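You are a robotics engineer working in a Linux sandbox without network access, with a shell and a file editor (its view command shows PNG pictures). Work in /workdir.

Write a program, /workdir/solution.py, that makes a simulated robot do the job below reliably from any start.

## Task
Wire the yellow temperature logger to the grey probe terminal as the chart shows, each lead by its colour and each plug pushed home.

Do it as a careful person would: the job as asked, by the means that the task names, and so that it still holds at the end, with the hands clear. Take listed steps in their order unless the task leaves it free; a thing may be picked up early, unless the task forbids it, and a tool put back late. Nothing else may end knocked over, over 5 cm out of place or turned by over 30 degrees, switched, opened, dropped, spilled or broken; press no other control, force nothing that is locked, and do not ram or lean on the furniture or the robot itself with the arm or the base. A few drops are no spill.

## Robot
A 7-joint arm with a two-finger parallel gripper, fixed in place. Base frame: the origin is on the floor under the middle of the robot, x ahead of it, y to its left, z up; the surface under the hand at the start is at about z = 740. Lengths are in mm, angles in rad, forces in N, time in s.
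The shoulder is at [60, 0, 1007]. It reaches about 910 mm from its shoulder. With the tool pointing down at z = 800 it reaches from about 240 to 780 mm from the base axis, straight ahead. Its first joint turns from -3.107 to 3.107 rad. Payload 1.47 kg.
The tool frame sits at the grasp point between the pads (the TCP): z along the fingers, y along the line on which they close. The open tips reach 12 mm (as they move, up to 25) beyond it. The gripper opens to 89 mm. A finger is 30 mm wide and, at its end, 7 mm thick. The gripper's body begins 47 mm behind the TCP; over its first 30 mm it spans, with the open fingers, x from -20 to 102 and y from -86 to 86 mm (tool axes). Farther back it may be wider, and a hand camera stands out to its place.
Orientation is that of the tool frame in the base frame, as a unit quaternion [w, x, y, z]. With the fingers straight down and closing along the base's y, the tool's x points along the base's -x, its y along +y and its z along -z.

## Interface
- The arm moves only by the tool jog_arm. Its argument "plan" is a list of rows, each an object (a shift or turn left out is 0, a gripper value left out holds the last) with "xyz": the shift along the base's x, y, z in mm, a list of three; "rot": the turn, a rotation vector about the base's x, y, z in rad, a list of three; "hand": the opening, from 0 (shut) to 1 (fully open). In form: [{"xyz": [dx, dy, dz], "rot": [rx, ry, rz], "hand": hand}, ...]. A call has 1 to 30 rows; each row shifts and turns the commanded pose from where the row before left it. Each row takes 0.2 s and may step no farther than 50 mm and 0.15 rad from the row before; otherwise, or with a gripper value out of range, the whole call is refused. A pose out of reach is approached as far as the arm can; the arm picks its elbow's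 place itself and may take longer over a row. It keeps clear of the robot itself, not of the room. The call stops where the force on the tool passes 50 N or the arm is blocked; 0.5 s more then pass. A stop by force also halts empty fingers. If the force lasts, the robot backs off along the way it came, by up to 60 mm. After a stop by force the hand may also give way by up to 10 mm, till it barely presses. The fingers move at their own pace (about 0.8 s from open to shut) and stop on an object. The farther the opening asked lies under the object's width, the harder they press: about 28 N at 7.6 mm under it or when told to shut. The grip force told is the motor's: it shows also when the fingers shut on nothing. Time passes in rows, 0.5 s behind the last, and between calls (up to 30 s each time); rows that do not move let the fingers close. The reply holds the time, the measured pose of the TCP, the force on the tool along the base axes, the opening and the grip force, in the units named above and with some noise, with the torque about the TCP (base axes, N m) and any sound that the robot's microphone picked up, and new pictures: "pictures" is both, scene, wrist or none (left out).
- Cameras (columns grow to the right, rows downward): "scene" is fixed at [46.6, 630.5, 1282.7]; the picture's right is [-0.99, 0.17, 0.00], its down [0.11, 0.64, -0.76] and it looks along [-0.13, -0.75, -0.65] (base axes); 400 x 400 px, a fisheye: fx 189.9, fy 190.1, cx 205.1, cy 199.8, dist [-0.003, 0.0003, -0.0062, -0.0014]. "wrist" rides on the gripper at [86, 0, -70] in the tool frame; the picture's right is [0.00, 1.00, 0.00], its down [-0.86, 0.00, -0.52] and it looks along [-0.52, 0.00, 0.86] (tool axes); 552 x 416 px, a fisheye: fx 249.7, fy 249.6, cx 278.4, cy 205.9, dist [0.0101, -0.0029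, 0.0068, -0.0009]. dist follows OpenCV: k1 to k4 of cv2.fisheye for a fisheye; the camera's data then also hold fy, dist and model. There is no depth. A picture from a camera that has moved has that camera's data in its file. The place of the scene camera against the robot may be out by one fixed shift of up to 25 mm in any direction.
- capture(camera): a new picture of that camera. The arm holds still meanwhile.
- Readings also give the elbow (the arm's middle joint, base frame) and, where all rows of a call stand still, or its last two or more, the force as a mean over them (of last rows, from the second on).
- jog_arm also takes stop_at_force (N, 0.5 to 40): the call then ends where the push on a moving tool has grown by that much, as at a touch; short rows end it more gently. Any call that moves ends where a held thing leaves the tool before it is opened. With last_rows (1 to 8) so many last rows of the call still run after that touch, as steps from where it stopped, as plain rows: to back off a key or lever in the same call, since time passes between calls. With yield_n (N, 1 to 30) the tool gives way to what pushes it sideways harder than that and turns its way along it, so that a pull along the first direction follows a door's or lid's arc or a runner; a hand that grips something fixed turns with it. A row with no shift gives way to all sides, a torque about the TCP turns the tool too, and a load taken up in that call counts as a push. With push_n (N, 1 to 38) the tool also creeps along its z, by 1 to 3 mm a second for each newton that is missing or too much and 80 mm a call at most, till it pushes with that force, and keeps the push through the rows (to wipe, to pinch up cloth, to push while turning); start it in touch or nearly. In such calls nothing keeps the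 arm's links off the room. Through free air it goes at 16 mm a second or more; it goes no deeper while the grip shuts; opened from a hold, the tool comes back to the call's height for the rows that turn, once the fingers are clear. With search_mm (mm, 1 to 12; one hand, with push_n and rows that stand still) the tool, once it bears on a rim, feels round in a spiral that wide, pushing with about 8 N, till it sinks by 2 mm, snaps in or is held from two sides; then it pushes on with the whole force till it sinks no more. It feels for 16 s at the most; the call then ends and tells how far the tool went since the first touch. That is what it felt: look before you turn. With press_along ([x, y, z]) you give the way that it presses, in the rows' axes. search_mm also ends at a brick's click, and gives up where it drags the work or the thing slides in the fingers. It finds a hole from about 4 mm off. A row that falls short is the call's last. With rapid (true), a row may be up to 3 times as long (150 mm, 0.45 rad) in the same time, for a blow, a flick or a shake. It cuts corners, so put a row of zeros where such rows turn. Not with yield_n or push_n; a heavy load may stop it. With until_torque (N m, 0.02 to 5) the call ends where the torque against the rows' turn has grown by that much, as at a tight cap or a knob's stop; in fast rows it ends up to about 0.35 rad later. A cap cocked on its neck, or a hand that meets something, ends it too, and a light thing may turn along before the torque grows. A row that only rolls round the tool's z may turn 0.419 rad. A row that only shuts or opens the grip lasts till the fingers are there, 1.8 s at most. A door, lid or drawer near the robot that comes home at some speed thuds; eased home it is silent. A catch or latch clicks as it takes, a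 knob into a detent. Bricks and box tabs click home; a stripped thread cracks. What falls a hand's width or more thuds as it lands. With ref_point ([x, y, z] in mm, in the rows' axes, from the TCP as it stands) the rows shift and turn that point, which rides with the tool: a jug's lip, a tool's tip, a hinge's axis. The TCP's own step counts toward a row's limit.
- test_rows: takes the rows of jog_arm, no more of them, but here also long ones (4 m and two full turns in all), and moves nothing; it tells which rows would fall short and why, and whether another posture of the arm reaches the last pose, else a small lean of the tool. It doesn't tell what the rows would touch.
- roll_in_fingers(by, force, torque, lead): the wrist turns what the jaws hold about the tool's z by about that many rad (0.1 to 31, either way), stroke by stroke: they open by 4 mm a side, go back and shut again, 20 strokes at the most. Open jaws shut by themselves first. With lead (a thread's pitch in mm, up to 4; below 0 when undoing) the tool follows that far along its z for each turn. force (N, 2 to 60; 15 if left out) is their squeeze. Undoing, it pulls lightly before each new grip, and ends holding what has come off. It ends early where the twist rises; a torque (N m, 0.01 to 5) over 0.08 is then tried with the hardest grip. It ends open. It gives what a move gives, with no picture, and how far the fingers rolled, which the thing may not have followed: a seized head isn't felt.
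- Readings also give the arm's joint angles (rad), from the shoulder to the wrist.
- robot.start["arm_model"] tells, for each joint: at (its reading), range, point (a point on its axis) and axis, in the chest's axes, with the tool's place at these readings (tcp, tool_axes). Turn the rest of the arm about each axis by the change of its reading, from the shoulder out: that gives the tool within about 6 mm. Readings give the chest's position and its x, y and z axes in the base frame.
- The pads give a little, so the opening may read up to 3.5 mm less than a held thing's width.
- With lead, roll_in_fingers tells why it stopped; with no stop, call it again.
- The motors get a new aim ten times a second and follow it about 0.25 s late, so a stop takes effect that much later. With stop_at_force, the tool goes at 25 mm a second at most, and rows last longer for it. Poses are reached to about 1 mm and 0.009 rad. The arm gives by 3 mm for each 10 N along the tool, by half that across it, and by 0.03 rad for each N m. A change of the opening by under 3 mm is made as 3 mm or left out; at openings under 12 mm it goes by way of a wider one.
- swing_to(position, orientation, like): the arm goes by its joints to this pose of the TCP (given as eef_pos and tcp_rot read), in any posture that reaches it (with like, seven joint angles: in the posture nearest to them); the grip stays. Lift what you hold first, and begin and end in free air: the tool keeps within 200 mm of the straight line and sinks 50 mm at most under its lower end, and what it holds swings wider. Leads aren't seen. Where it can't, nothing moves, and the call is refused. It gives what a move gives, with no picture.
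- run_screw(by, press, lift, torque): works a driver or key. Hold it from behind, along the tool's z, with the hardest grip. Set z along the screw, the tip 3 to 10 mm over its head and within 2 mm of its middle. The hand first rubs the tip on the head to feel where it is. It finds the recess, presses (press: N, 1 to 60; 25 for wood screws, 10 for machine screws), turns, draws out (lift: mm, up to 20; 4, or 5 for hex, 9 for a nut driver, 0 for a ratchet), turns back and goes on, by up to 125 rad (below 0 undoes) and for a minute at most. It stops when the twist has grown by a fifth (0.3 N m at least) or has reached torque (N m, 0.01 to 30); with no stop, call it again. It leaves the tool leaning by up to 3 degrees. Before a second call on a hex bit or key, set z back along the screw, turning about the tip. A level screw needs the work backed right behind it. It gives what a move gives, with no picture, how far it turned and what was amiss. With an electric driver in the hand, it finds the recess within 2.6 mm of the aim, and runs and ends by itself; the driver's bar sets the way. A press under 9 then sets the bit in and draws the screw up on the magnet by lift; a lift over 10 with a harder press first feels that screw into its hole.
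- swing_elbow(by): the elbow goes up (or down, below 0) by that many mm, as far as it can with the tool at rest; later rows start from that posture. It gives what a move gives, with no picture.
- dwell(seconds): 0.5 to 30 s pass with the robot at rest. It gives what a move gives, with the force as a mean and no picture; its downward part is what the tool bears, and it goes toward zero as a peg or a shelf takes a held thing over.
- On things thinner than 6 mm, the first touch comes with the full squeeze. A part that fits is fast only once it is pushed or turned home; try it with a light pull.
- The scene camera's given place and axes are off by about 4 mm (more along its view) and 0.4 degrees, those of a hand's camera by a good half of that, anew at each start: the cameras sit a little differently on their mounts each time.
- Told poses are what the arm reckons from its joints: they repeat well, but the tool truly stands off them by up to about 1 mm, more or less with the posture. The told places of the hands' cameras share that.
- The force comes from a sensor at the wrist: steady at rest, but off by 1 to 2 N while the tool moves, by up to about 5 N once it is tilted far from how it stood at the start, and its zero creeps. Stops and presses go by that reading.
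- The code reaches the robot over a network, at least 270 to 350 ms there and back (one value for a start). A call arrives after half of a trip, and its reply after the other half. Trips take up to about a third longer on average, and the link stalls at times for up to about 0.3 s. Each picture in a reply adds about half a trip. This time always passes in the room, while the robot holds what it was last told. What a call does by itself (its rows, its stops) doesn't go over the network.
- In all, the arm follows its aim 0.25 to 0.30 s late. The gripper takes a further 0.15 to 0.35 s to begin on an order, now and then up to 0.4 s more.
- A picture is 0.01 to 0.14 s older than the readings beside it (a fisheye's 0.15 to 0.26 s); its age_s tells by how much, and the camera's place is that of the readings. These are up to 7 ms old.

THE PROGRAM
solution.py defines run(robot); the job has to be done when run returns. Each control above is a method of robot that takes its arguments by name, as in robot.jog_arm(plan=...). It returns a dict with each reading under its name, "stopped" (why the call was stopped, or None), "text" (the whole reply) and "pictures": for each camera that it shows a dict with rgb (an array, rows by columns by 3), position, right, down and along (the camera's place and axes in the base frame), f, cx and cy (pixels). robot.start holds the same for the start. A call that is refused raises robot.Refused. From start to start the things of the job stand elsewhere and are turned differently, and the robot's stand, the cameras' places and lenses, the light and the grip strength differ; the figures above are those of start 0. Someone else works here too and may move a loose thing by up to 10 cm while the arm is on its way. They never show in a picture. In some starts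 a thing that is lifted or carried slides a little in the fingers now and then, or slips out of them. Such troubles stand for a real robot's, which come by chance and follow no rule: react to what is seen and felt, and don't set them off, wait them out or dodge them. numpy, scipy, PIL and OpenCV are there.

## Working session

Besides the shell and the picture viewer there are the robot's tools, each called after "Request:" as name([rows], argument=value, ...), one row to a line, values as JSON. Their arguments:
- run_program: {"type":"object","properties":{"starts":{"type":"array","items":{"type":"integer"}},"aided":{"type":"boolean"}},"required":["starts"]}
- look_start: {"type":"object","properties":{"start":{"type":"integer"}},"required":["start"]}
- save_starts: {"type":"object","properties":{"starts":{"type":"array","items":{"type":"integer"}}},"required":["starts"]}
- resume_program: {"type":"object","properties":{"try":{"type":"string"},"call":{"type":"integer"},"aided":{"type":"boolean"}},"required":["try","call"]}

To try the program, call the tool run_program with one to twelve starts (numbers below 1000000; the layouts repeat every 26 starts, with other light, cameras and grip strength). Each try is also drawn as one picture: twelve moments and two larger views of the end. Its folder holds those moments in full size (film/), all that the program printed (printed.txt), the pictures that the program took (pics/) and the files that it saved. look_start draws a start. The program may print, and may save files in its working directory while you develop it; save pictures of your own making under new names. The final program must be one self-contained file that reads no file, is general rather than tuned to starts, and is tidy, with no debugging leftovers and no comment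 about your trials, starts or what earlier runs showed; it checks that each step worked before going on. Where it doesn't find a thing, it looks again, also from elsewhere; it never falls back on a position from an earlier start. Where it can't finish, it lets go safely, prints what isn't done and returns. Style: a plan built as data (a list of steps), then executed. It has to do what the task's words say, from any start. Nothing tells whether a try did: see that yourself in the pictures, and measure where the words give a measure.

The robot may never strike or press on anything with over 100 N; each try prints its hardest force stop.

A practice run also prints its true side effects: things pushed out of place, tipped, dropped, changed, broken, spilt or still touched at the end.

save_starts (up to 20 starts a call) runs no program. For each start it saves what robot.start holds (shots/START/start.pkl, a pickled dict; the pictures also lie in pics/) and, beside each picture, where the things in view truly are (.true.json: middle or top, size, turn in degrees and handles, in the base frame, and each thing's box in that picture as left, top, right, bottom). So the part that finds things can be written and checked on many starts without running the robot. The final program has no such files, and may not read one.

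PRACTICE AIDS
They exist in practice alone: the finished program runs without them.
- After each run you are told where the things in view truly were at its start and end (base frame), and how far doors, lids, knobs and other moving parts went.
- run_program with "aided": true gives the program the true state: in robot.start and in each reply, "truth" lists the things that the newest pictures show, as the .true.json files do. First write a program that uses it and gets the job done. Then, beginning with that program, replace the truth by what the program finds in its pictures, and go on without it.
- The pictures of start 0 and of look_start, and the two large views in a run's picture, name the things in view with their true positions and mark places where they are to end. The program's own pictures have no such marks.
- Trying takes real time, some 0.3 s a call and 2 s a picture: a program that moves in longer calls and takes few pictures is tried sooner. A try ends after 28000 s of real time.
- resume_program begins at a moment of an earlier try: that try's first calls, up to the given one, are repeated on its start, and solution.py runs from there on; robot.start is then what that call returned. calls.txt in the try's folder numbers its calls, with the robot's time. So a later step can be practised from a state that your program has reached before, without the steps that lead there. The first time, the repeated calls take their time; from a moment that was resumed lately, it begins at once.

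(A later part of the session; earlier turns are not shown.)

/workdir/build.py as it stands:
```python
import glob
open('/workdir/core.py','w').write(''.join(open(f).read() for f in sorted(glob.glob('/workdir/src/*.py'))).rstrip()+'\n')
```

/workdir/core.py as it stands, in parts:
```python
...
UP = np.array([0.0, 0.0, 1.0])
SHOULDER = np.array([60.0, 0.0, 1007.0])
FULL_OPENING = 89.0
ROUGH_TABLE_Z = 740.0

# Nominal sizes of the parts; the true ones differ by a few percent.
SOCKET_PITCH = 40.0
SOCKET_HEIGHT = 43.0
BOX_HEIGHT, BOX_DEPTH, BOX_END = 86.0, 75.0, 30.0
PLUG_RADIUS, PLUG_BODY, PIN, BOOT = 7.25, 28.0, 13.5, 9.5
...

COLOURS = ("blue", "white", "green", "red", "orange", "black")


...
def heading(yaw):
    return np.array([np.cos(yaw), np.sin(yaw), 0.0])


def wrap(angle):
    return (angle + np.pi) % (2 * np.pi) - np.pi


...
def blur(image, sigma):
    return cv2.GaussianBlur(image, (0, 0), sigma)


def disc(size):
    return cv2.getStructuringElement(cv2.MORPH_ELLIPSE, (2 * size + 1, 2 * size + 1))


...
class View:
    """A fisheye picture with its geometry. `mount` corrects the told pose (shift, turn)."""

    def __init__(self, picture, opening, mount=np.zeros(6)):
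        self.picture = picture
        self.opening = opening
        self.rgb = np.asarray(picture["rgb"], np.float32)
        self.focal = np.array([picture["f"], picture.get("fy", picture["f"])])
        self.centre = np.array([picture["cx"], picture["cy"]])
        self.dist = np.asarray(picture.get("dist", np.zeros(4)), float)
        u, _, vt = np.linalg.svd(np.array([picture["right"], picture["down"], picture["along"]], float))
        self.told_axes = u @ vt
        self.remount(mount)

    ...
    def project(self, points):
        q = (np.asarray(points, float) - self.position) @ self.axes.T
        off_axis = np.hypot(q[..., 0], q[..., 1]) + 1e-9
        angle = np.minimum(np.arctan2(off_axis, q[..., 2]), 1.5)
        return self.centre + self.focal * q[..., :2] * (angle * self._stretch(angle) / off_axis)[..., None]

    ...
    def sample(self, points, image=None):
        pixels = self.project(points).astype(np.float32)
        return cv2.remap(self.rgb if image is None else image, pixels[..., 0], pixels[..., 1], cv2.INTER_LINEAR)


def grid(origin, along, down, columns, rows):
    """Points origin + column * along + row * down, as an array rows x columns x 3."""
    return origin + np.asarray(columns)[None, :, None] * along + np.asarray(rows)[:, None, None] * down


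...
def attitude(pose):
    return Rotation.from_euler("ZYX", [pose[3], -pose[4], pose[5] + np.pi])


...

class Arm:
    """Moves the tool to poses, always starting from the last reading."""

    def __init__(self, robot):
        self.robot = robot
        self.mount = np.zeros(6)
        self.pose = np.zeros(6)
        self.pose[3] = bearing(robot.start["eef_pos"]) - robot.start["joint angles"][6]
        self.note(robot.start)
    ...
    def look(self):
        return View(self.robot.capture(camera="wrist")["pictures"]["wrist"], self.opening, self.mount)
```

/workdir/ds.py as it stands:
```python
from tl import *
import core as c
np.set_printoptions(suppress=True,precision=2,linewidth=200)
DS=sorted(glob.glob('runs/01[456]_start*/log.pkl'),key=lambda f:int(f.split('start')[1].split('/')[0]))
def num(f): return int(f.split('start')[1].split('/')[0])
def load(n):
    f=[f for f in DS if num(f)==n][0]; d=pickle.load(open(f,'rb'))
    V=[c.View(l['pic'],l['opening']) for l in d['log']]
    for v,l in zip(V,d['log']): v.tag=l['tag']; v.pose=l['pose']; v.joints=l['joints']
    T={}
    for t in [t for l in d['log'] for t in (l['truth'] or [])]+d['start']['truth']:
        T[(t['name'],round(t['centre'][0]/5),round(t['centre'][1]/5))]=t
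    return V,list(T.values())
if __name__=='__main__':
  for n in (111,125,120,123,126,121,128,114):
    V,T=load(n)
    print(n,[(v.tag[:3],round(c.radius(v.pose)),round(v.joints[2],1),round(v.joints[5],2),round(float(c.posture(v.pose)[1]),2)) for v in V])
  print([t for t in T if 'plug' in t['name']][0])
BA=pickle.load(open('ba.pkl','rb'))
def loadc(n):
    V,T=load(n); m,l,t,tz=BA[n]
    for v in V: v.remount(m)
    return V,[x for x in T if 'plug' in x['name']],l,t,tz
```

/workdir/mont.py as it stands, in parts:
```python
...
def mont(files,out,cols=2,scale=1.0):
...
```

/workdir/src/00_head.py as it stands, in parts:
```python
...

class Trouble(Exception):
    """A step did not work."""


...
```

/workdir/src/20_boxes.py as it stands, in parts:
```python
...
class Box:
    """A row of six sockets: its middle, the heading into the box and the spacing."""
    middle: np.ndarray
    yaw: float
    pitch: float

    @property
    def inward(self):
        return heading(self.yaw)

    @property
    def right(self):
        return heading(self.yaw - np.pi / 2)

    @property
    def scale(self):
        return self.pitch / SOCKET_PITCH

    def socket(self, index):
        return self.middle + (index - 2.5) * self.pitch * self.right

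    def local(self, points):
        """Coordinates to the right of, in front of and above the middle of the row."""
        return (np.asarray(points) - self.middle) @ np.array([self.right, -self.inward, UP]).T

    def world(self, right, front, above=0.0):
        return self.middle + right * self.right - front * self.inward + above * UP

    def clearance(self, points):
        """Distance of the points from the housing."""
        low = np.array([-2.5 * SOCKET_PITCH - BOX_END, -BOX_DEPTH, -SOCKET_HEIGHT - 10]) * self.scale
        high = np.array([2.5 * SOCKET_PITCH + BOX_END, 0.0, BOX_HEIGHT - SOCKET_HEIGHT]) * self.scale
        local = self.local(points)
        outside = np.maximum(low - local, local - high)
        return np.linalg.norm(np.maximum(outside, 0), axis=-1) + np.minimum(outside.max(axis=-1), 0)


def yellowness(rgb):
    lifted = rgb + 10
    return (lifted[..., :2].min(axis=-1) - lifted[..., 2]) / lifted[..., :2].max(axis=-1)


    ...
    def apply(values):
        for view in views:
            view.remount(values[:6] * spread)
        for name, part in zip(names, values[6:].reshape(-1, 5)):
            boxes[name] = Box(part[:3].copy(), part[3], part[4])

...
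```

View /workdir/v/a.png

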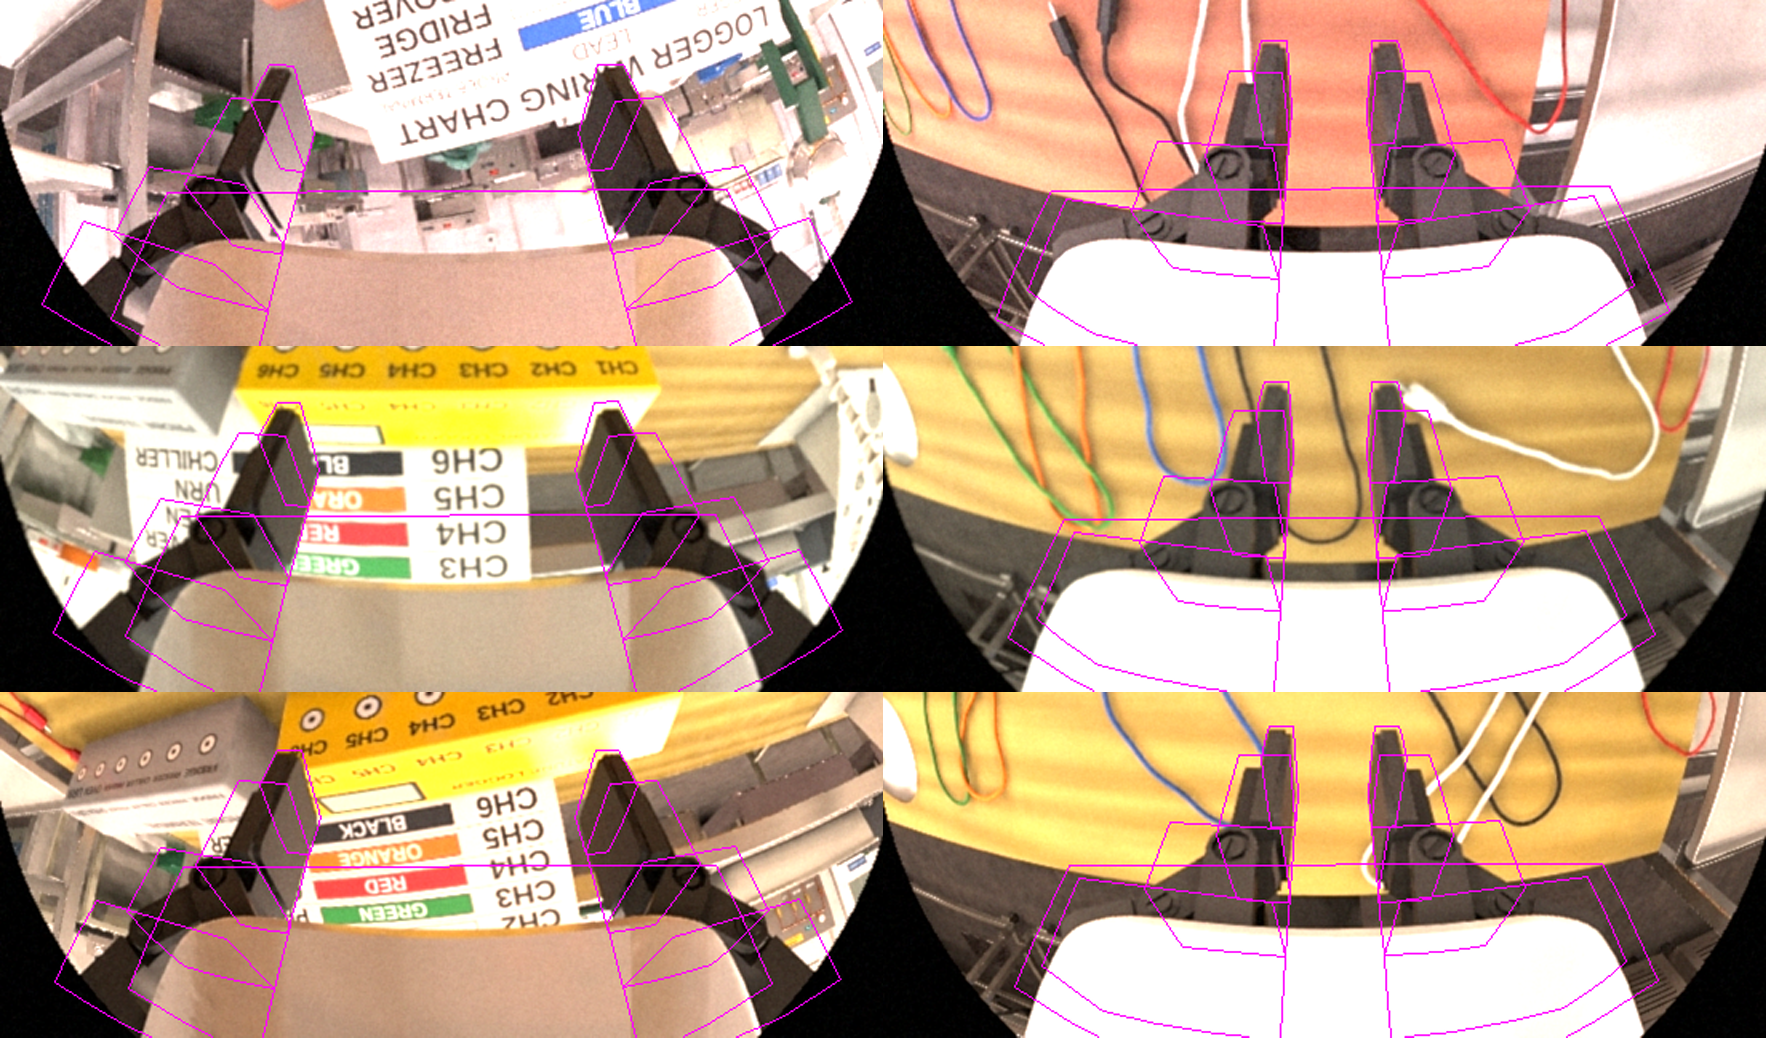

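```bash
cd /workdir; python3 - <<'EOF'
s=open('src/10_view.py').read()
s=s.replace('''    def __init__(self, picture, opening, mount=np.zeros(6)):
        self.picture = picture
        self.opening = opening
''','''    def __init__(self, picture, mount=np.zeros(6)):
        self.picture = picture
''')
s=s.replace('''def grid(origin,''','''    def unhidden(self, solids):
        """Mask of the pixels inside the lens circle that show none of the convex solids."""
        mask = np.zeros(self.rgb.shape[:2], np.uint8)
        cv2.circle(mask, self.centre.round().astype(int), int(1.05 * self.focal[0]), 1, -1)
        for points in solids:
            cv2.fillConvexPoly(mask, cv2.convexHull(self.project(points).round().astype(np.int32)), 0)
        return cv2.erode(mask, disc(2)).astype(np.float32)


def block(low, high, count=4):
    """Points that fill a box."""
    return np.array(list(itertools.product(*np.linspace(low, high, count).T)))


def grid(origin,''').replace("cv2.INTER_LINEAR)\n\n\n    def unhidden","cv2.INTER_LINEAR)\n\n    def unhidden")
open('src/10_view.py','w').write(s)
s=open('src/30_arm.py').read()
s=s.replace('["wrist"], self.opening, self.mount)','["wrist"], self.mount)')
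s=s.replace('''class Arm:''','''def hand_solids(pose, opening):
    """Fingers, links and palm as blocks of points; the two fingertips come first."""
    half = opening / 2
    tip = FINGER_TIP - 13 * max(0.0, (opening - 30) / 59) ** 2
    links = [block([-15, half, tip - top], [15, half + width, tip - bottom])
             for bottom, top, width in ((0, 16, 7), (15, 45, 15), (42, 62, 28), (62, 85, 46))]
    solids = [link * [1, side, 1] for link in links for side in (1, -1)] + [block([-20, -55, -80], [24, 55, -47])]
    return [pose[:3] + attitude(pose).apply(solid) for solid in solids]


class Arm:''')
open('src/30_arm.py','w').write(s)
s=open('src/00_head.py').read()
s=s.replace("FULL_OPENING = 89.0\n","FULL_OPENING = 89.0\nFINGER_TIP, FINGER_HALF_WIDTH, FINGER_THICKNESS = 24.5, 15.0, 7.0\n")
s=s.replace("BOX_HEIGHT, BOX_DEPTH, BOX_END = 86.0, 75.0, 30.0","BOX_HEIGHT, BOX_DEPTH, BOX_END = 94.0, 78.0, 30.0").replace("SOCKET_HEIGHT = 43.0","SOCKET_HEIGHT = 45.0")
s=s.replace('''COLOURS = ("blue", "white", "green", "red", "orange", "black")
''','''# How the colours look: log of red over green, log of green over blue, lightness against a wooden top.
TINTS = {"blue": (-0.36, -0.46, -0.12), "white": (0.03, 0.03, 0.33), "green": (-0.6, 0.52, 0.0),
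         "red": (0.9, 0.05, -0.05), "orange": (0.55, 0.75, 0.2), "black": (0.03, 0.0, -0.36)}
COLOURS = list(TINTS)
''')
open('src/00_head.py','w').write(s)
s=open('src/20_boxes.py').read()
a=s.index('    def clearance(self'); b=s.index('def yellowness')
s=s[:a]+'''    @property
    def bounds(self):
        half = 2.5 * self.pitch + BOX_END
        return np.array([[-half, -BOX_DEPTH, -SOCKET_HEIGHT], [half, 0.0, BOX_HEIGHT - SOCKET_HEIGHT]])

    def solids(self):
        """The housing, in short slices so that each looks convex through the fisheye."""
        low, high = self.bounds
        edges = np.linspace(low[0], high[0], 7)
        axes = np.array([self.right, -self.inward, UP])
        return [self.middle + block([a, *low[1:]], [b, *high[1:]], 2) @ axes for a, b in zip(edges, edges[1:])]

    def clearance(self, points):
        """Distance of the points from the housing."""
        low, high = self.bounds
        local = self.local(points)
        return np.linalg.norm(np.maximum(np.maximum(low - local, local - high), 0), axis=-1)


'''+s[b:]
open('src/20_boxes.py','w').write(s)
s=open('ds.py').read()
s=s.replace("c.View(l['pic'],l['opening'])","c.View(l['pic'])").replace("v.tag=l['tag'];","v.tag=l['tag']; v.opening=l['opening'];")
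open('ds.py','w').write(s)
EOF
cat > src/40_table.py <<'EOF'
# ---------------------------------------------------------------- leads on the table

def tints(rgb):
    red, green, blue = np.moveaxis(np.log(rgb + 8), -1, 0)
    return np.stack([red - green, green - blue, 0.3 * (red + green)], axis=-1)


def separate_colours(rgb, seen):
    """Each pixel's share of each lead colour, and whether it shows the bare table top."""
    tint = tints(blur(rgb, 0.6))
    usual = np.median(tint[seen], axis=0)
    bare = seen & (np.linalg.norm((tint - usual) * np.float32([1, 1, 0.4]), axis=-1) < 0.16)
    for _ in range(2):
        weight = cv2.erode(bare.astype(np.float32), disc(1))[..., None]
        ground = (blur(tint * weight, 8) + 1e-3 * usual) / (blur(weight, 8)[..., None] + 1e-3)
        change = tint - ground
        bare = seen & (np.linalg.norm(change, axis=-1) < 0.13)
    shares, fits = [], []
    for nominal in TINTS.values():
        pure = np.float32(nominal) - ground * np.float32([1, 1, 0])
        share = (change * pure).sum(axis=-1) / (pure * pure).sum(axis=-1)
        misfit = ((change - np.clip(share, 0.6, 1.3)[..., None] * pure) ** 2).sum(axis=-1)
        shares.append(np.clip(1.6 * share - 0.25, 0, 1))
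        fits.append(blur(np.exp(-misfit / 0.04) * shares[-1], 1.2))
    shares = np.array(shares) * (np.array(fits) == np.max(fits, axis=0)) * seen
    return shares, seen & (bare | (shares.max(axis=0) < 0.3))


@dataclass
class Plug:
    """A plug that lies on the table: the middle of its body, where its pin points, and its cord."""
    colour: str
    place: np.ndarray
    yaw: float
    score: float
    cord: np.ndarray = None


def zone(along, across):
    return np.array(list(itertools.product(along, across)), float)


BODY_ZONE = zone(np.linspace(-12, 12, 7), [-5, -2, 2, 5])
BOOT_ZONE = zone([-16, -19, -22], [-1.5, 1.5])
SIDE_ZONES = [zone(np.linspace(-12, 12, 5), [9.5 * side]) for side in (1, -1)]
SHOULDER_ZONE = zone([-17, -20], [-7, 7])
FRONT_ZONE = zone([16.5, 19], [-6, -4, 4, 6])


def placed(zone_points, place, yaw):
    """A zone's points in the base frame, for one or many places and headings."""
    cos, sin = np.cos(yaw)[..., None], np.sin(yaw)[..., None]
    along, across = zone_points.T
    return np.asarray(place)[..., None, :2] + np.stack([along * cos - across * sin, along * sin + across * cos], -1)


class Table:
    """A map of the table top, a millimetre to the cell, painted from pictures."""
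    LEFT, BACK, WIDTH, DEPTH = -420, -170, 1020, 570

    def __init__(self, frame, z):
        self.frame, self.z = frame, z
        self.shares = np.zeros((len(COLOURS), self.DEPTH, self.WIDTH), np.float32)
        self.bare = np.zeros((self.DEPTH, self.WIDTH), np.float32)
        self.forget()

    def forget(self):
        """Let newer pictures paint over everything."""
        self.seen_from = np.full(self.bare.shape, np.inf)

    def point(self, right, front, height=0.0):
        return np.append(self.frame.world(right, front)[:2], self.z + height)

    def paint(self, view, solids):
        right, front = self.frame.local(view.position)[:2].astype(int) - [self.LEFT, self.BACK]
        window = np.s_[max(front - 320, 0):front + 320, max(right - 320, 0):right + 320]
        points = grid(self.point(self.LEFT, self.BACK, PLUG_RADIUS - 1), self.frame.right, -self.frame.inward,
                      np.arange(self.WIDTH)[window[1]], np.arange(self.DEPTH)[window[0]])
        offset = points - view.position
        slant = np.linalg.norm(offset[..., :2], axis=-1) / -offset[..., 2]
        seen = (view.sample(points, view.unhidden(solids)) > 0.99) & (slant < 1.5)
        shares, bare = separate_colours(view.sample(points), seen)
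        coarseness = np.linalg.norm(offset, axis=-1) * (1 + slant ** 2)
        better = seen & (coarseness < self.seen_from[window])
        self.seen_from[window][better] = coarseness[better]
        self.shares[(slice(None), *window)][:, better] = shares[:, better]
        self.bare[window][better] = bare[better]

    def read(self, layer, points):
        """Values of a layer at points given by their x and y in the base frame."""
        axes = np.array([-self.frame.inward[:2], self.frame.right[:2]])
        cells = (points[..., :2] - self.frame.middle[:2]) @ axes.T - [self.BACK, self.LEFT]
        return ndimage.map_coordinates(layer, np.moveaxis(cells, -1, 0), order=1)

    def likeness(self, layer, place, yaw):
        """How much the colour layer looks like a plug at these places and headings."""
        def mean(points):
            return self.read(layer, placed(points, place, yaw)).mean(axis=-1)

        sides = [mean(side) for side in SIDE_ZONES]
        return (mean(BODY_ZONE) + 0.35 * mean(BOOT_ZONE) - 0.3 * mean(SHOULDER_ZONE) - 0.45 * mean(FRONT_ZONE)
                - 0.4 * np.minimum(*sides) - 0.15 * np.maximum(*sides))

    def trace(self, layer, plug):
        """The cord behind a plug as points 5 mm apart, as far as it can be followed."""
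        paths = plug.place[None, None, :2] - np.array([14.0, 19.0, 24.0])[:, None] * heading(plug.yaw)[:2]
        yaws, scores = np.array([plug.yaw + np.pi]), np.zeros(1)
        turns = np.linspace(-0.45, 0.45, 9)
        best_score, best = 0.0, paths[0]
        for _ in range(50):
            new_yaws = (yaws[:, None] + turns).ravel()
            ends = np.repeat(paths[:, -1], len(turns), axis=0) + 5 * np.column_stack([np.cos(new_yaws), np.sin(new_yaws)])
            middle, left, right = self.read(layer, placed(zone([0], [0, 5, -5]), ends, new_yaws)).T
            gains = middle - 0.6 * np.minimum(left, right) - 0.4
            totals = (scores[:, None] - 3 * turns ** 2).ravel() + gains
            keep = np.argsort(-totals)[:40]
            paths = np.concatenate([paths[keep // len(turns)], ends[keep, None]], axis=1)
            yaws, scores = new_yaws[keep], totals[keep]
            if scores[0] > best_score:
                best_score, best = scores[0], paths[0]
            elif scores[0] < best_score - 2.5:
                break
        return best

    def plugs(self, colour):
        """The plugs of a colour, the likeliest first."""
        own = self.shares[COLOURS.index(colour)]
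        others = self.shares.max(axis=0) - own
        layer = blur(own, 0.8)
        covered = cv2.morphologyEx(own, cv2.MORPH_CLOSE, disc(4)) * cv2.dilate(others, disc(1))
        filled = blur(np.maximum(own, 0.85 * covered), 0.8)
        thick = cv2.blur(filled, (9, 9))
        rows, columns = np.nonzero(((thick > 0.72) & (cv2.blur(filled, (41, 41)) < 0.62))[::2, ::2])
        if not len(rows):
            return []
        places = np.array([self.point(self.LEFT + 2 * c, self.BACK + 2 * r, PLUG_RADIUS) for r, c in zip(rows, columns)])
        yaws = np.linspace(-np.pi, np.pi, 40, endpoint=False)
        scores = self.likeness(filled, places[:, None], yaws[None])
        found = []
        while scores.max() > 0.7 and len(found) < 6:
            index = np.argmax(scores.max(axis=1))
            facing = [self.refine(filled, colour, places[index], yaws[np.argmax(scores[index])] + turn)
                      for turn in (0, np.pi)]
            for plug in facing:
                plug.cord = self.trace(layer, plug)
                plug.score += 0.03 * min(len(plug.cord) - 13, 0)
            plug = max(facing, key=lambda plug: plug.score)
            offset = (places - plug.place) @ np.array([heading(plug.yaw), heading(plug.yaw + np.pi / 2)]).T
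            scores[(np.abs(offset) < [20, 10]).all(axis=1)] = 0
            scores[index] = 0
            found.append(plug)
        return sorted((plug for plug in found if plug.score > 0.75), key=lambda plug: -plug.score)

    def refine(self, layer, colour, place, yaw):
        for size in (1.5, 0.5):
            changes = block([-2, -2, -0.12], [2, 2, 0.12], 5) * size
            scores = self.likeness(layer, place[:2] + changes[:, :2], yaw + changes[:, 2])
            weights = np.exp((scores - scores.max()) / 0.01)
            change = weights @ changes / weights.sum()
            place, yaw = place + [*change[:2], 0], yaw + change[2]
        return Plug(colour, place, wrap(yaw), float(scores.max()))


EOF
python3 build.py
cat > dbg.py <<'EOF'
import numpy as np, cv2
import core as c
COL=np.array([(255,90,0),(255,255,255),(0,200,0),(0,0,255),(0,150,255),(0,0,0)],float)
def cell(tb,p):
    p=np.asarray(p); l=tb.frame.local(np.append(p[:2],0)); return (int(round(l[0]-tb.LEFT)),int(round(l[1]-tb.BACK)))
def draw(tb,plugs=()):
    im=np.where(tb.bare[...,None]>0.5,140.,90.)*np.array([1,1,1.]); im[tb.bare<.5]=(140,70,140)
    for s,k in zip(tb.shares,COL): im=im*(1-s[...,None])+s[...,None]*k
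    im=im.astype(np.uint8).copy()
    for p in plugs:
        a=cell(tb,p.place); cv2.line(im,a,cell(tb,p.place+30*c.heading(p.yaw)),(255,255,0),1); cv2.circle(im,a,2,(255,0,255),-1)
        cv2.putText(im,'%d'%(p.score*100),(a[0]+8,a[1]),0,.4,(0,255,255))
        if p.cord is not None:
            for q in p.cord[::2]: cv2.circle(im,cell(tb,q),1,(255,0,255),-1)
    return im
EOF
cat > t7.py <<'EOF'
from ds import *
import dbg,time,sys
ims=[]; E=[]
show=[int(a) for a in sys.argv[1:]]
for n in show or range(104,130):
    V,T,l,t,tz=loadc(n); tb=c.Table(l,tz); t0=time.time()
    for v in V:
        if v.tag=='leads': tb.paint(v,c.hand_solids(v.pose,v.opening)+l.solids()+t.solids())
    t1=time.time(); P={k:tb.plugs(k) for k in c.COLOURS}; t2=time.time()
    s=''
    for k in P:
        if len(P[k])!=2: s+=f' {k}:{[round(p.score,2) for p in P[k]]}'
    for x in T:
        k=x['name'].split()[0]; yaw=np.radians(x['yaw']+90); p=np.array(x['centre'])-2.5*c.heading(yaw)
        q=min(P[k],key=lambda q:np.linalg.norm(q.place-p),default=None)
        if q is None or np.linalg.norm((q.place-p)[:2])>7: s+=f' MISS {k} {l.local(p)[:2].round()}'; continue
        d=q.place-p; e=(d@c.heading(yaw),d@c.heading(yaw+np.pi/2),np.degrees(c.wrap(q.yaw-yaw)),q.score,len(q.cord))
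        if abs(e[2])>10 or abs(e[0])>3: s+=f' BAD {k} {np.round(e,1)}'
        else: E.append(e)
    print(n,'%.1f %.1f'%(t1-t0,t2-t1),s)
    ims.append(dbg.draw(tb,[p for k in P for p in P[k]])[60:540])
E=np.array(E); print(len(E),E.mean(0),E.std(0),E.min(0),E.max(0))
if show: mont(ims,'v/a.png',2,.92)
EOF
python3 t7.py
```

```text
104 1.0 0.9  blue:[1.3, 1.27, 0.9, 0.78] white:[1.28, 1.26, 0.9, 0.89, 0.86, 0.83] red:[1.28, 1.17, 0.81] orange:[1.22, 1.21, 0.84, 0.8] black:[1.21, 1.13, 1.05, 1.0, 0.95, 0.9]
105 1.0 1.0  white:[1.3, 1.3, 1.17, 1.15, 1.03, 0.92] green:[1.28] black:[1.24, 1.24, 1.03, 1.01, 1.0, 0.79] MISS green [-190.  -75.]
106 1.0 1.0  white:[1.31, 1.29, 1.16, 0.94, 0.92, 0.86] orange:[1.28, 1.26, 0.9, 0.84, 0.77] black:[1.2, 1.18, 1.03, 1.01, 0.99] BAD blue [ 3.1  0.6  0.1  1.3 28. ] BAD red [ 5.5  1.8 -0.5  1.1 53. ] BAD red [ 3.7  0.2 -0.5  1.1 53. ]
107 0.9 0.9  white:[1.18, 1.14, 0.81, 0.76] red:[1.3, 1.3, 0.86] black:[1.29, 1.29, 1.02, 1.02, 1.0, 0.78] BAD black [ 3.4  0.3  0.4  1.3 53. ]
108 0.9 0.8  white:[1.28, 1.07, 0.92, 0.91, 0.91, 0.85] black:[1.28, 1.15, 1.11, 1.04, 0.87, 0.77] BAD white [-3.1 -1.3 -0.3  1.3 26. ] BAD green [ 3.5 -0.6  0.5  1.3 53. ]
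109 0.9 1.0  white:[1.31, 1.3, 1.0, 0.78, 0.77, 0.76] orange:[1.3, 1.28, 0.82, 0.81, 0.79] black:[1.26, 1.25, 1.11, 1.1, 0.94, 0.84] BAD red [ 4.1 -0.9 -0.3  1.2 53. ]
110 0.9 1.0  white:[1.27, 1.27, 1.0, 1.0, 0.87, 0.76] black:[1.26, 1.24, 1.0, 0.97, 0.91, 0.78] MISS blue [ 51. 130.] BAD blue [   4.1   -1.3 -176.1    1.    17. ] BAD white [ 4.1  1.8  1.6  1.3 53. ] BAD white [ 3.4  0.4  1.   1.3 53. ]
111 0.9 0.8  white:[1.23, 1.16, 0.94, 0.91, 0.9] red:[1.29, 1.22, 0.92, 0.89, 0.83] black:[1.19, 1.18, 1.06, 1.05, 1.02, 0.85] BAD blue [ 3.7 -0.4  0.6  1.3 28. ] BAD green [-3.5 -0.1  1.2  1.  47. ] BAD red [ 3.9 -1.6 -1.2  1.2 46. ] BAD orange [ 4.  -0.9 -0.6  1.3 53. ]
112 0.9 0.9  white:[1.29, 1.03, 0.9, 0.81, 0.8] orange:[1.31, 1.3, 0.91, 0.83, 0.78] black:[1.23, 1.23, 1.13, 1.07, 1.04, 0.88] BAD blue [ 3.4 -0.2 -0.1  1.3 15. ]
113 0.9 0.7  white:[1.31, 1.3, 0.94, 0.77, 0.77, 0.75] black:[1.23, 1.2, 1.05, 0.98, 0.94, 0.76] BAD blue [ 3.8 -0.2  0.2  1.3 53. ] BAD red [  0.   -3.6 -12.3   1.1  48. ] BAD orange [ 3.1  0.8 -0.7  1.3 24. ]
114 0.9 1.0  white:[1.3, 1.29, 0.92, 0.84, 0.8] red:[1.25, 1.23, 0.9, 0.87] black:[1.26, 1.24, 1.12, 1.01, 1.01, 1.0] BAD green [ 4.   1.3  0.6  1.3 53. ]
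115 0.9 1.0  white:[1.32, 1.15, 0.88, 0.86, 0.83, 0.83] orange:[1.25, 1.13, 0.86] black:[1.04, 1.03, 1.02, 0.94, 0.92, 0.85] BAD orange [ 4.2  0.5  4.6  1.1 39. ] MISS black [245.  31.]
116 0.9 0.8  blue:[1.31, 1.28, 0.79, 0.75] white:[1.29, 1.22, 0.87, 0.86, 0.84, 0.8] red:[1.32, 1.3, 0.82, 0.82, 0.77] orange:[1.32, 1.08, 0.86, 0.79] black:[1.24, 1.24, 1.01, 0.87, 0.79, 0.79]
117 0.9 0.7  orange:[1.31, 1.29, 0.78] black:[1.25, 1.22, 1.01, 0.99, 0.99, 0.81]
118 0.9 1.0  white:[1.25, 1.14, 1.1, 0.91, 0.87, 0.83] orange:[1.29, 1.28, 0.76] black:[1.22, 1.14, 1.01, 1.0, 0.95, 0.93] BAD blue [ 3.1  0.2 -0.3  1.3 39. ]
119 0.9 1.2  white:[1.3, 1.3, 0.95, 0.91, 0.9, 0.89] green:[1.03] black:[1.26, 1.26, 1.02, 0.99] BAD blue [ 4.6 -0.8 -0.1  1.3 53. ] MISS green [-199.  -63.] MISS green [-151.  -50.]
120 0.9 1.0  white:[1.3, 1.23, 0.92, 0.81] red:[1.25, 1.08, 1.01] black:[1.24, 1.24, 1.09, 0.97, 0.9, 0.82]
121 0.9 0.9  white:[1.31, 1.15, 0.88, 0.87, 0.86, 0.85] red:[1.27, 1.2, 0.85] black:[1.2, 1.19, 1.11, 1.08, 1.02, 1.02]
122 0.9 1.1  white:[1.29, 1.18, 0.89] black:[1.26, 1.24, 1.09, 1.02, 0.84, 0.78] BAD orange [-3.5 -1.7 -5.4  0.8 30. ]
123 0.9 0.7  white:[1.16, 0.97, 0.96, 0.87, 0.83] red:[1.23, 1.22, 0.78] black:[1.18, 1.09, 0.81]
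124 1.0 0.9  blue:[1.32, 1.31, 0.8] white:[1.31, 1.3, 0.97, 0.79, 0.76] black:[1.25, 1.23, 1.13, 1.13, 1.1, 1.08]
125 0.9 1.0  white:[1.3, 1.27, 0.89, 0.85] green:[0.83] black:[1.29, 1.26, 1.15, 1.04, 1.03, 1.02] MISS green [-185. -117.] MISS green [-200.  -81.] BAD red [ 3.8 -1.7  0.1  1.2 53. ]
126 0.9 0.8  white:[1.3, 1.3, 0.94, 0.87, 0.83] black:[1.26, 1.26, 1.06, 1.0, 1.0, 0.99]
127 0.9 0.8  white:[1.28, 1.26, 0.81, 0.8] red:[1.28, 1.27, 0.84, 0.81] black:[1.28, 1.25, 1.03, 1.02, 0.95, 0.77] BAD green [ 4.  -0.5  0.2  1.3 53. ] BAD green [ 4.3 -0.6 -0.5  1.3 53. ]
128 0.9 1.0  white:[1.29, 1.29, 1.0, 0.97, 0.87, 0.83] black:[1.22, 1.22, 0.8, 0.79, 0.76, 0.76]
129 1.0 0.9  white:[1.32, 1.31, 0.82] red:[1.3, 1.29, 0.83, 0.82] black:[1.26, 1.21, 1.07, 1.01, 1.0, 0.98] BAD green [ 3.4  0.4  1.1  1.3 53. ]
270 [ 0.82  0.02  0.22  1.25 43.45] [ 1.22  1.03  1.48  0.07 11.18] [-2.93 -2.73 -6.93  0.95  7.  ] [ 3.    2.78  8.    1.32 53.  ]
```

```bash
cd /workdir; python3 t7.py 110 115 122 106 111 121 >/dev/null
```

```text
(no output)
```

View /workdir/v/a.png

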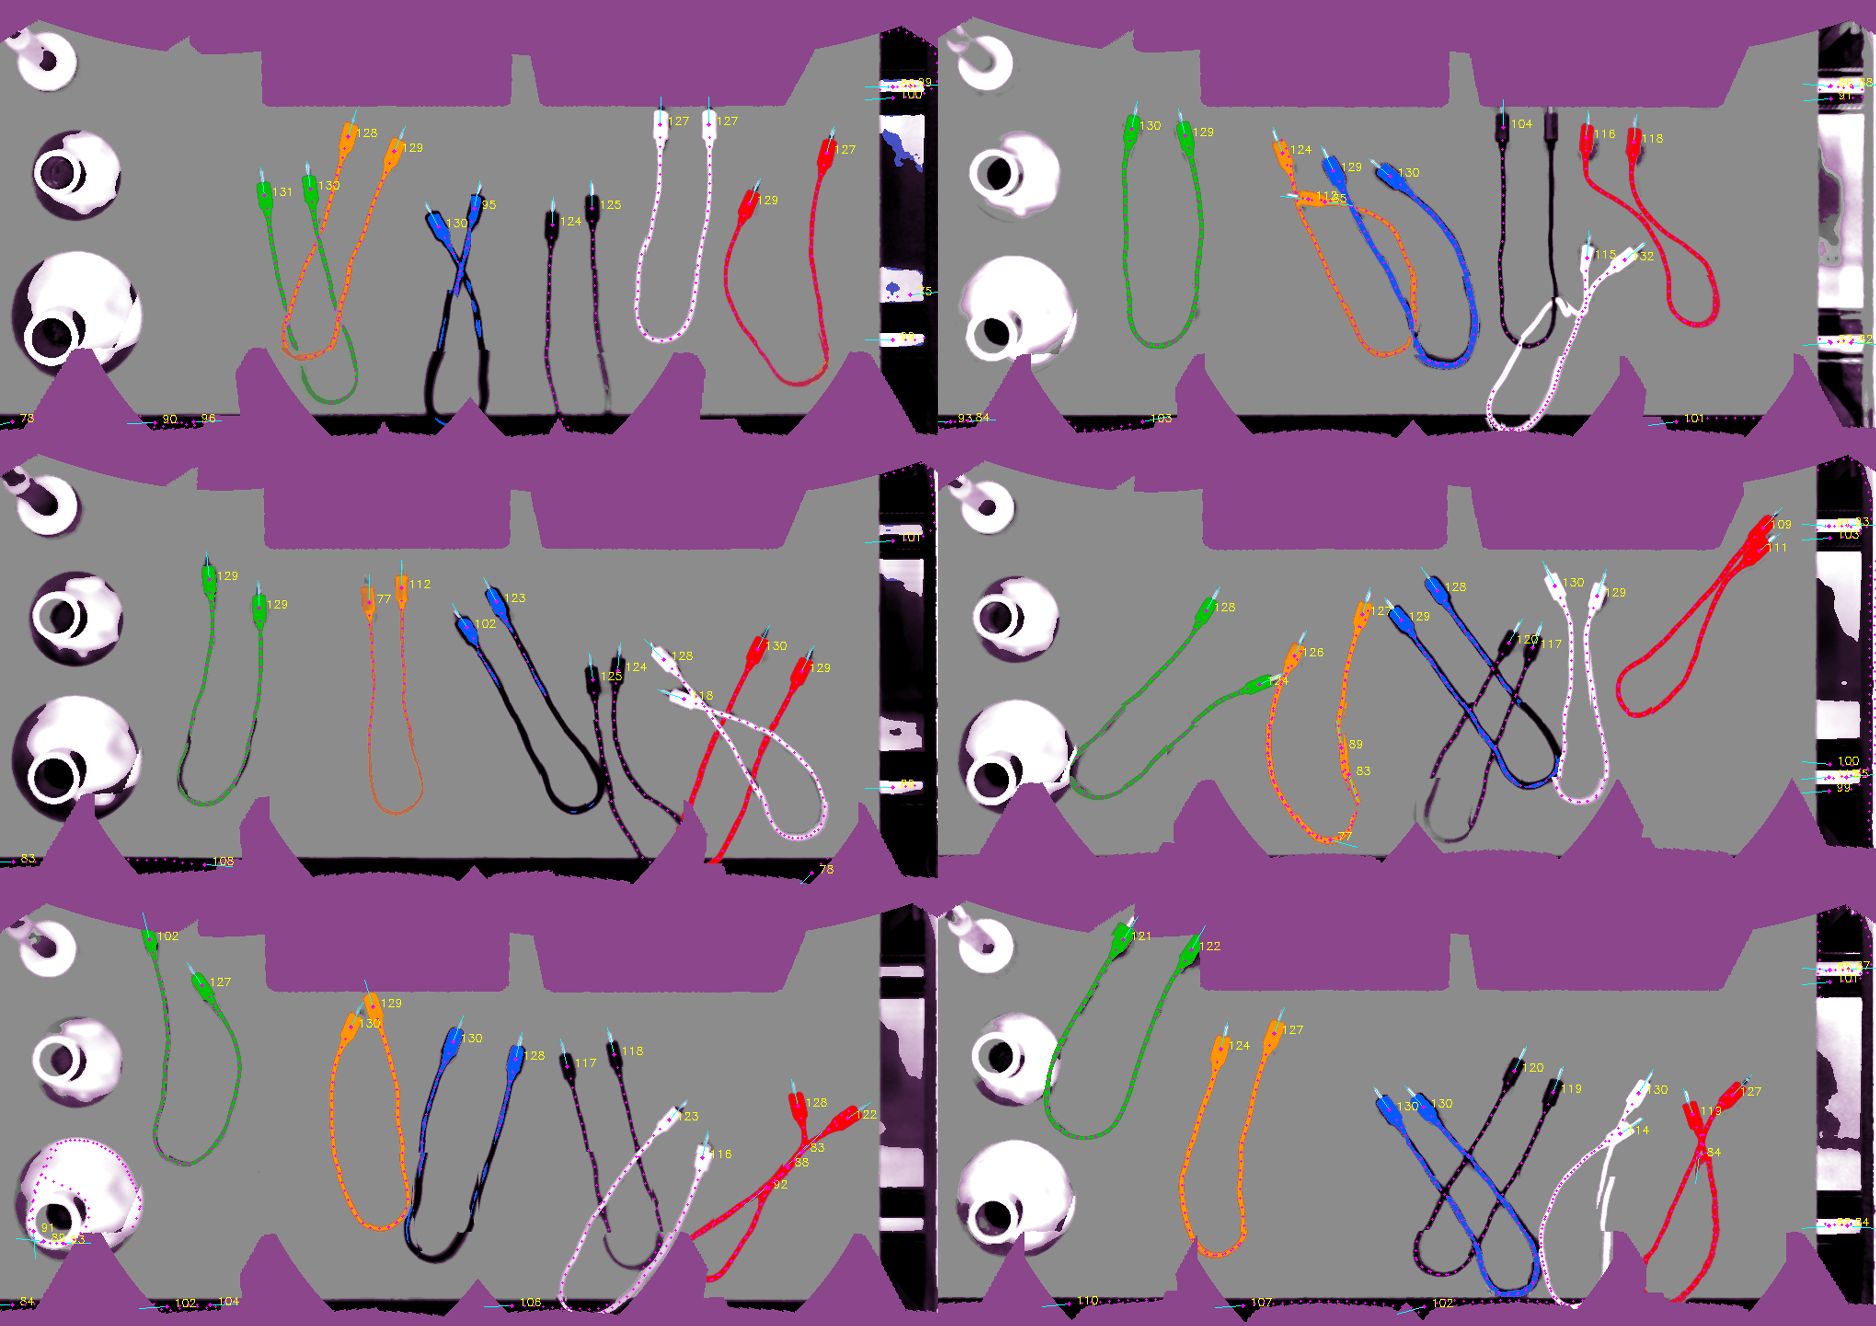

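```bash
cd /workdir; python3 - <<'EOF'
s=open('src/00_head.py').read()
a=s.index('# How the colours look'); b=s.index('class Trouble')
s=s[:a]+'''# The named colours, as they look beside a wooden top whose red and green average WOOD.
PALETTE = {"blue": (75, 108, 175), "white": (220, 215, 210), "green": (82, 155, 92),
           "red": (185, 68, 62), "orange": (225, 125, 55), "black": (66, 64, 64)}
WOOD = 132.0
COLOURS = list(PALETTE)


'''+s[b:]
open('src/00_head.py','w').write(s)
s=open('src/40_table.py').read()
a=s.index('def tints'); b=s.index('@dataclass')
s=s[:a]+'''def opponents(channels, lightness):
    """Red against green, green against blue, and lightness with the given weight."""
    return channels @ np.float32([[1, 0, lightness], [-1, 1, lightness], [0, -1, 0]])


def dot(a, b):
    return np.einsum("...i,...i", a, b)


def separate_colours(rgb, seen):
    """Each pixel's share of each lead colour, and whether it shows the bare table top."""
    rgb = blur(rgb, 0.6) + 8
    usual = np.median(rgb[seen], axis=0)
    bare = seen & (np.linalg.norm(opponents(np.log(rgb / usual), 0.12), axis=-1) < 0.16)
    for _ in range(2):
        weight = cv2.erode(bare.astype(np.float32), disc(1))[..., None]
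        ground = (blur(rgb * weight, 8) + 1e-3 * usual) / (blur(weight, 8)[..., None] + 1e-3)
        change = opponents(np.log(rgb / ground), 0.3)
        bare = seen & (np.linalg.norm(change, axis=-1) < 0.13)
    drift = opponents(blur(rgb / ground - 1, 1.3), 0.6)
    shares, fits = [], []
    for nominal in PALETTE.values():
        ratio = (np.float32(nominal) + 8) * ground[..., :2].mean(axis=-1, keepdims=True) / (WOOD + 8) / ground
        pure, way = opponents(np.log(ratio), 0.3), opponents(ratio - 1, 0.6)
        shares.append(dot(change, pure) / dot(pure, pure))
        fits.append(dot(drift, way) / np.sqrt(dot(way, way)))
    winners = np.array(fits) == np.max(fits, axis=0)
    share = (np.array(shares) * winners).sum(axis=0)
    level = np.clip(cv2.dilate(blur(share, 1.0), disc(3)), 0.65, 1.1)
    share = np.clip(2 * share / level - 0.5, 0, 1) * seen
    return share * winners, seen & (share < 0.4)


'''+s[b:]
s=s.replace('''        thick = cv2.blur(filled, (9, 9))
        rows, columns = np.nonzero(((thick > 0.72) & (cv2.blur(filled, (41, 41)) < 0.62))[::2, ::2])
''','''        rows, columns = np.nonzero(((cv2.blur(filled, (9, 9)) > 0.75) & self.open_top())[::2, ::2])
''')
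s=s.replace('''    def likeness(self''','''    def open_top(self):
        """Mask of the table top without the bulky things that stand on it."""
        bare = cv2.morphologyEx(self.bare.astype(np.uint8), cv2.MORPH_OPEN, disc(12))
        top = cv2.fillConvexPoly(np.zeros_like(bare), cv2.convexHull(cv2.findNonZero(bare)), 1)
        bulky = cv2.morphologyEx(((self.bare < 0.5) & np.isfinite(self.seen_from)).astype(np.uint8), cv2.MORPH_CLOSE, disc(1))
        bulky = cv2.dilate(cv2.erode(bulky, disc(21)), disc(27))
        return (cv2.erode(top, disc(3)) > 0) & (bulky * top == 0)

    def likeness(self''').replace("(cv2.erode(top, disc(3)) > 0) & (bulky * top == 0)","(cv2.erode(top, disc(3)) > 0) & ((bulky == 0) | (self.shares[[0,2,3,4]].max(axis=0) > 0))")
open('src/40_table.py','w').write(s)
s=open('t7.py').read()
s=s.replace("abs(e[0])>3","abs(e[0])>4.5").replace("if len(P[k])!=2:","if len(P[k])!=2 or P[k][1].score<1.0:")
open('t7.py','w').write(s)
EOF
python3 build.py; python3 t7.py; python3 t7.py 110 115 122 106 111 123 >/dev/null
```

```text
104 0.9 1.1  blue:[1.28, 1.25, 0.91, 0.88, 0.86, 0.8] white:[1.29, 1.26, 1.07, 0.97, 0.97, 0.94] red:[1.29, 1.19, 0.91, 0.88, 0.79] orange:[1.25, 1.24, 0.96, 0.85]
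105 0.8 0.9  white:[1.31, 1.31, 0.91, 0.9, 0.9] green:[1.31] orange:[1.32, 1.31, 0.94, 0.81] black:[1.25, 1.25, 0.94, 0.87, 0.84] MISS green [-190.  -75.]
106 0.8 0.9  white:[1.31, 1.3, 1.02, 0.93, 0.82, 0.81] orange:[1.3, 1.29, 0.84, 0.76] BAD red [ 5.5  2.   0.7  1.1 53. ]
107 0.8 0.9  white:[1.15, 1.11, 0.89, 0.88, 0.81] black:[1.3, 1.3, 1.11, 0.96, 0.78]
108 0.8 1.0  blue:[1.31, 1.3, 0.83] white:[1.3, 1.08, 0.98, 0.96, 0.91, 0.84] red:[1.31, 1.31, 0.78]
109 0.8 0.9  blue:[1.31, 1.31, 0.77] white:[1.32, 1.31, 0.96, 0.96, 0.93, 0.92] red:[1.3, 1.24, 0.86] orange:[1.32, 1.3, 0.76] black:[1.26, 1.25, 0.89]
110 0.8 0.8  blue:[1.31, 1.14, 0.83] white:[1.29, 1.29, 0.87] orange:[1.3, 1.3, 0.79] black:[1.26, 1.24, 1.02, 0.83, 0.77] BAD blue [  6.4   1.  179.1   1.3  27. ] BAD blue [   4.    -0.7 -177.3    1.1   17. ]
111 0.8 1.0  blue:[1.3, 1.3, 0.81, 0.79] white:[1.31, 1.22, 0.96, 0.95, 0.81, 0.76] red:[1.3, 1.28, 0.92, 0.86, 0.83]
112 0.8 1.0  blue:[1.32, 1.31, 0.8, 0.76] white:[1.29, 1.06, 0.96, 0.9, 0.81] red:[1.32, 1.31, 0.82, 0.78, 0.76] orange:[1.32, 1.32, 0.9] black:[1.23, 1.18, 1.09, 0.99, 0.98]
113 0.8 0.8  white:[1.31, 1.31, 0.98, 0.95, 0.89, 0.84] black:[1.28, 1.25, 0.82]
114 0.8 0.7  white:[1.31, 1.31, 0.89, 0.88, 0.87] black:[1.24, 1.22, 1.05, 0.94, 0.86]
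115 0.8 1.1  blue:[1.3, 1.29, 0.87] white:[1.33, 1.14, 0.93, 0.92, 0.84, 0.81] red:[1.32, 1.21, 0.82, 0.78] orange:[1.3, 1.1, 0.87, 0.81] black:[1.16, 0.93, 0.78]
116 0.8 1.0  blue:[1.32, 1.31, 0.81, 0.79, 0.77] white:[1.29, 1.23, 0.98, 0.89, 0.86] red:[1.31, 1.3, 0.85, 0.81, 0.76] orange:[1.33, 1.12, 0.86, 0.77, 0.77, 0.76] black:[1.26, 1.23, 0.76]
117 0.8 0.9  white:[1.29, 1.26, 0.96, 0.96] orange:[1.31, 1.3, 0.9, 0.89] black:[1.25, 1.19, 0.99, 0.88, 0.85]
118 0.8 1.1  blue:[1.3, 1.24, 0.88, 0.87] white:[1.26, 1.1, 1.0, 0.96, 0.94, 0.94] green:[1.3, 1.28, 0.87] red:[1.25, 1.19, 0.76] orange:[1.3, 1.3, 0.86, 0.79, 0.78]
119 0.8 0.9  white:[1.32, 1.32, 0.95, 0.94, 0.91, 0.91] green:[1.02] red:[1.31, 1.3, 0.85, 0.84, 0.8] black:[1.27, 1.26, 0.8] MISS green [-199.  -63.] MISS green [-151.  -50.]
120 0.8 0.9  blue:[1.3, 1.23, 0.79] white:[1.29, 1.25, 0.97, 0.96, 0.88, 0.87] red:[1.27, 1.12, 1.04] black:[1.24, 1.23, 1.15, 0.94, 0.82]
121 0.8 1.0  blue:[1.3, 1.3, 0.87, 0.86, 0.85] white:[1.32, 1.16, 1.0, 0.94, 0.93, 0.75] red:[1.29, 1.2, 0.92, 0.76] black:[1.27, 1.2, 0.81]
122 0.8 0.8  white:[1.33, 1.22, 1.09, 0.89, 0.77] orange:[1.16, 0.97] black:[1.26, 1.22, 1.19, 1.06, 1.05, 1.04]
123 0.8 0.9  white:[1.15, 0.94, 0.91, 0.88, 0.87, 0.82] green:[1.3, 0.94] orange:[1.32, 1.31, 0.77] black:[1.29, 1.22, 0.78]
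124 0.8 0.9  blue:[1.31, 1.31, 0.83, 0.8] white:[1.31, 1.31, 1.0, 0.99, 0.87, 0.82] black:[1.25, 1.21, 1.17, 1.1, 1.05, 0.98]
125 0.8 0.9  white:[1.31, 1.27, 0.98, 0.95, 0.75] green:[0.76] black:[1.28, 1.27, 1.12, 1.03, 1.0, 0.92] MISS green [-185. -117.] MISS green [-200.  -81.]
126 0.8 0.8  white:[1.32, 1.31, 0.91, 0.89, 0.85] black:[1.26, 1.25, 1.15, 1.14, 1.04, 0.92]
127 0.8 0.8  white:[1.32, 1.29, 0.98, 0.93, 0.88] black:[1.28, 1.25, 0.9, 0.76] BAD green [ 4.6 -0.5 -0.5  1.3 42. ]
128 0.8 0.9  white:[1.31, 1.31, 1.01, 0.89, 0.87, 0.86] orange:[1.32, 1.26, 0.76] black:[1.24, 1.24, 1.1, 0.96]
129 0.7 0.9  white:[1.32, 1.31, 0.99, 0.93] red:[1.31, 1.31, 0.86, 0.84, 0.81] black:[1.27, 1.24, 0.96, 0.87, 0.87]
295 [ 1.07  0.07  0.31  1.27 44.94] [ 1.48  1.02  1.55  0.07 10.98] [-4.37 -2.48 -6.8   0.93  3.  ] [ 4.34  3.37  9.31  1.33 53.  ]
```

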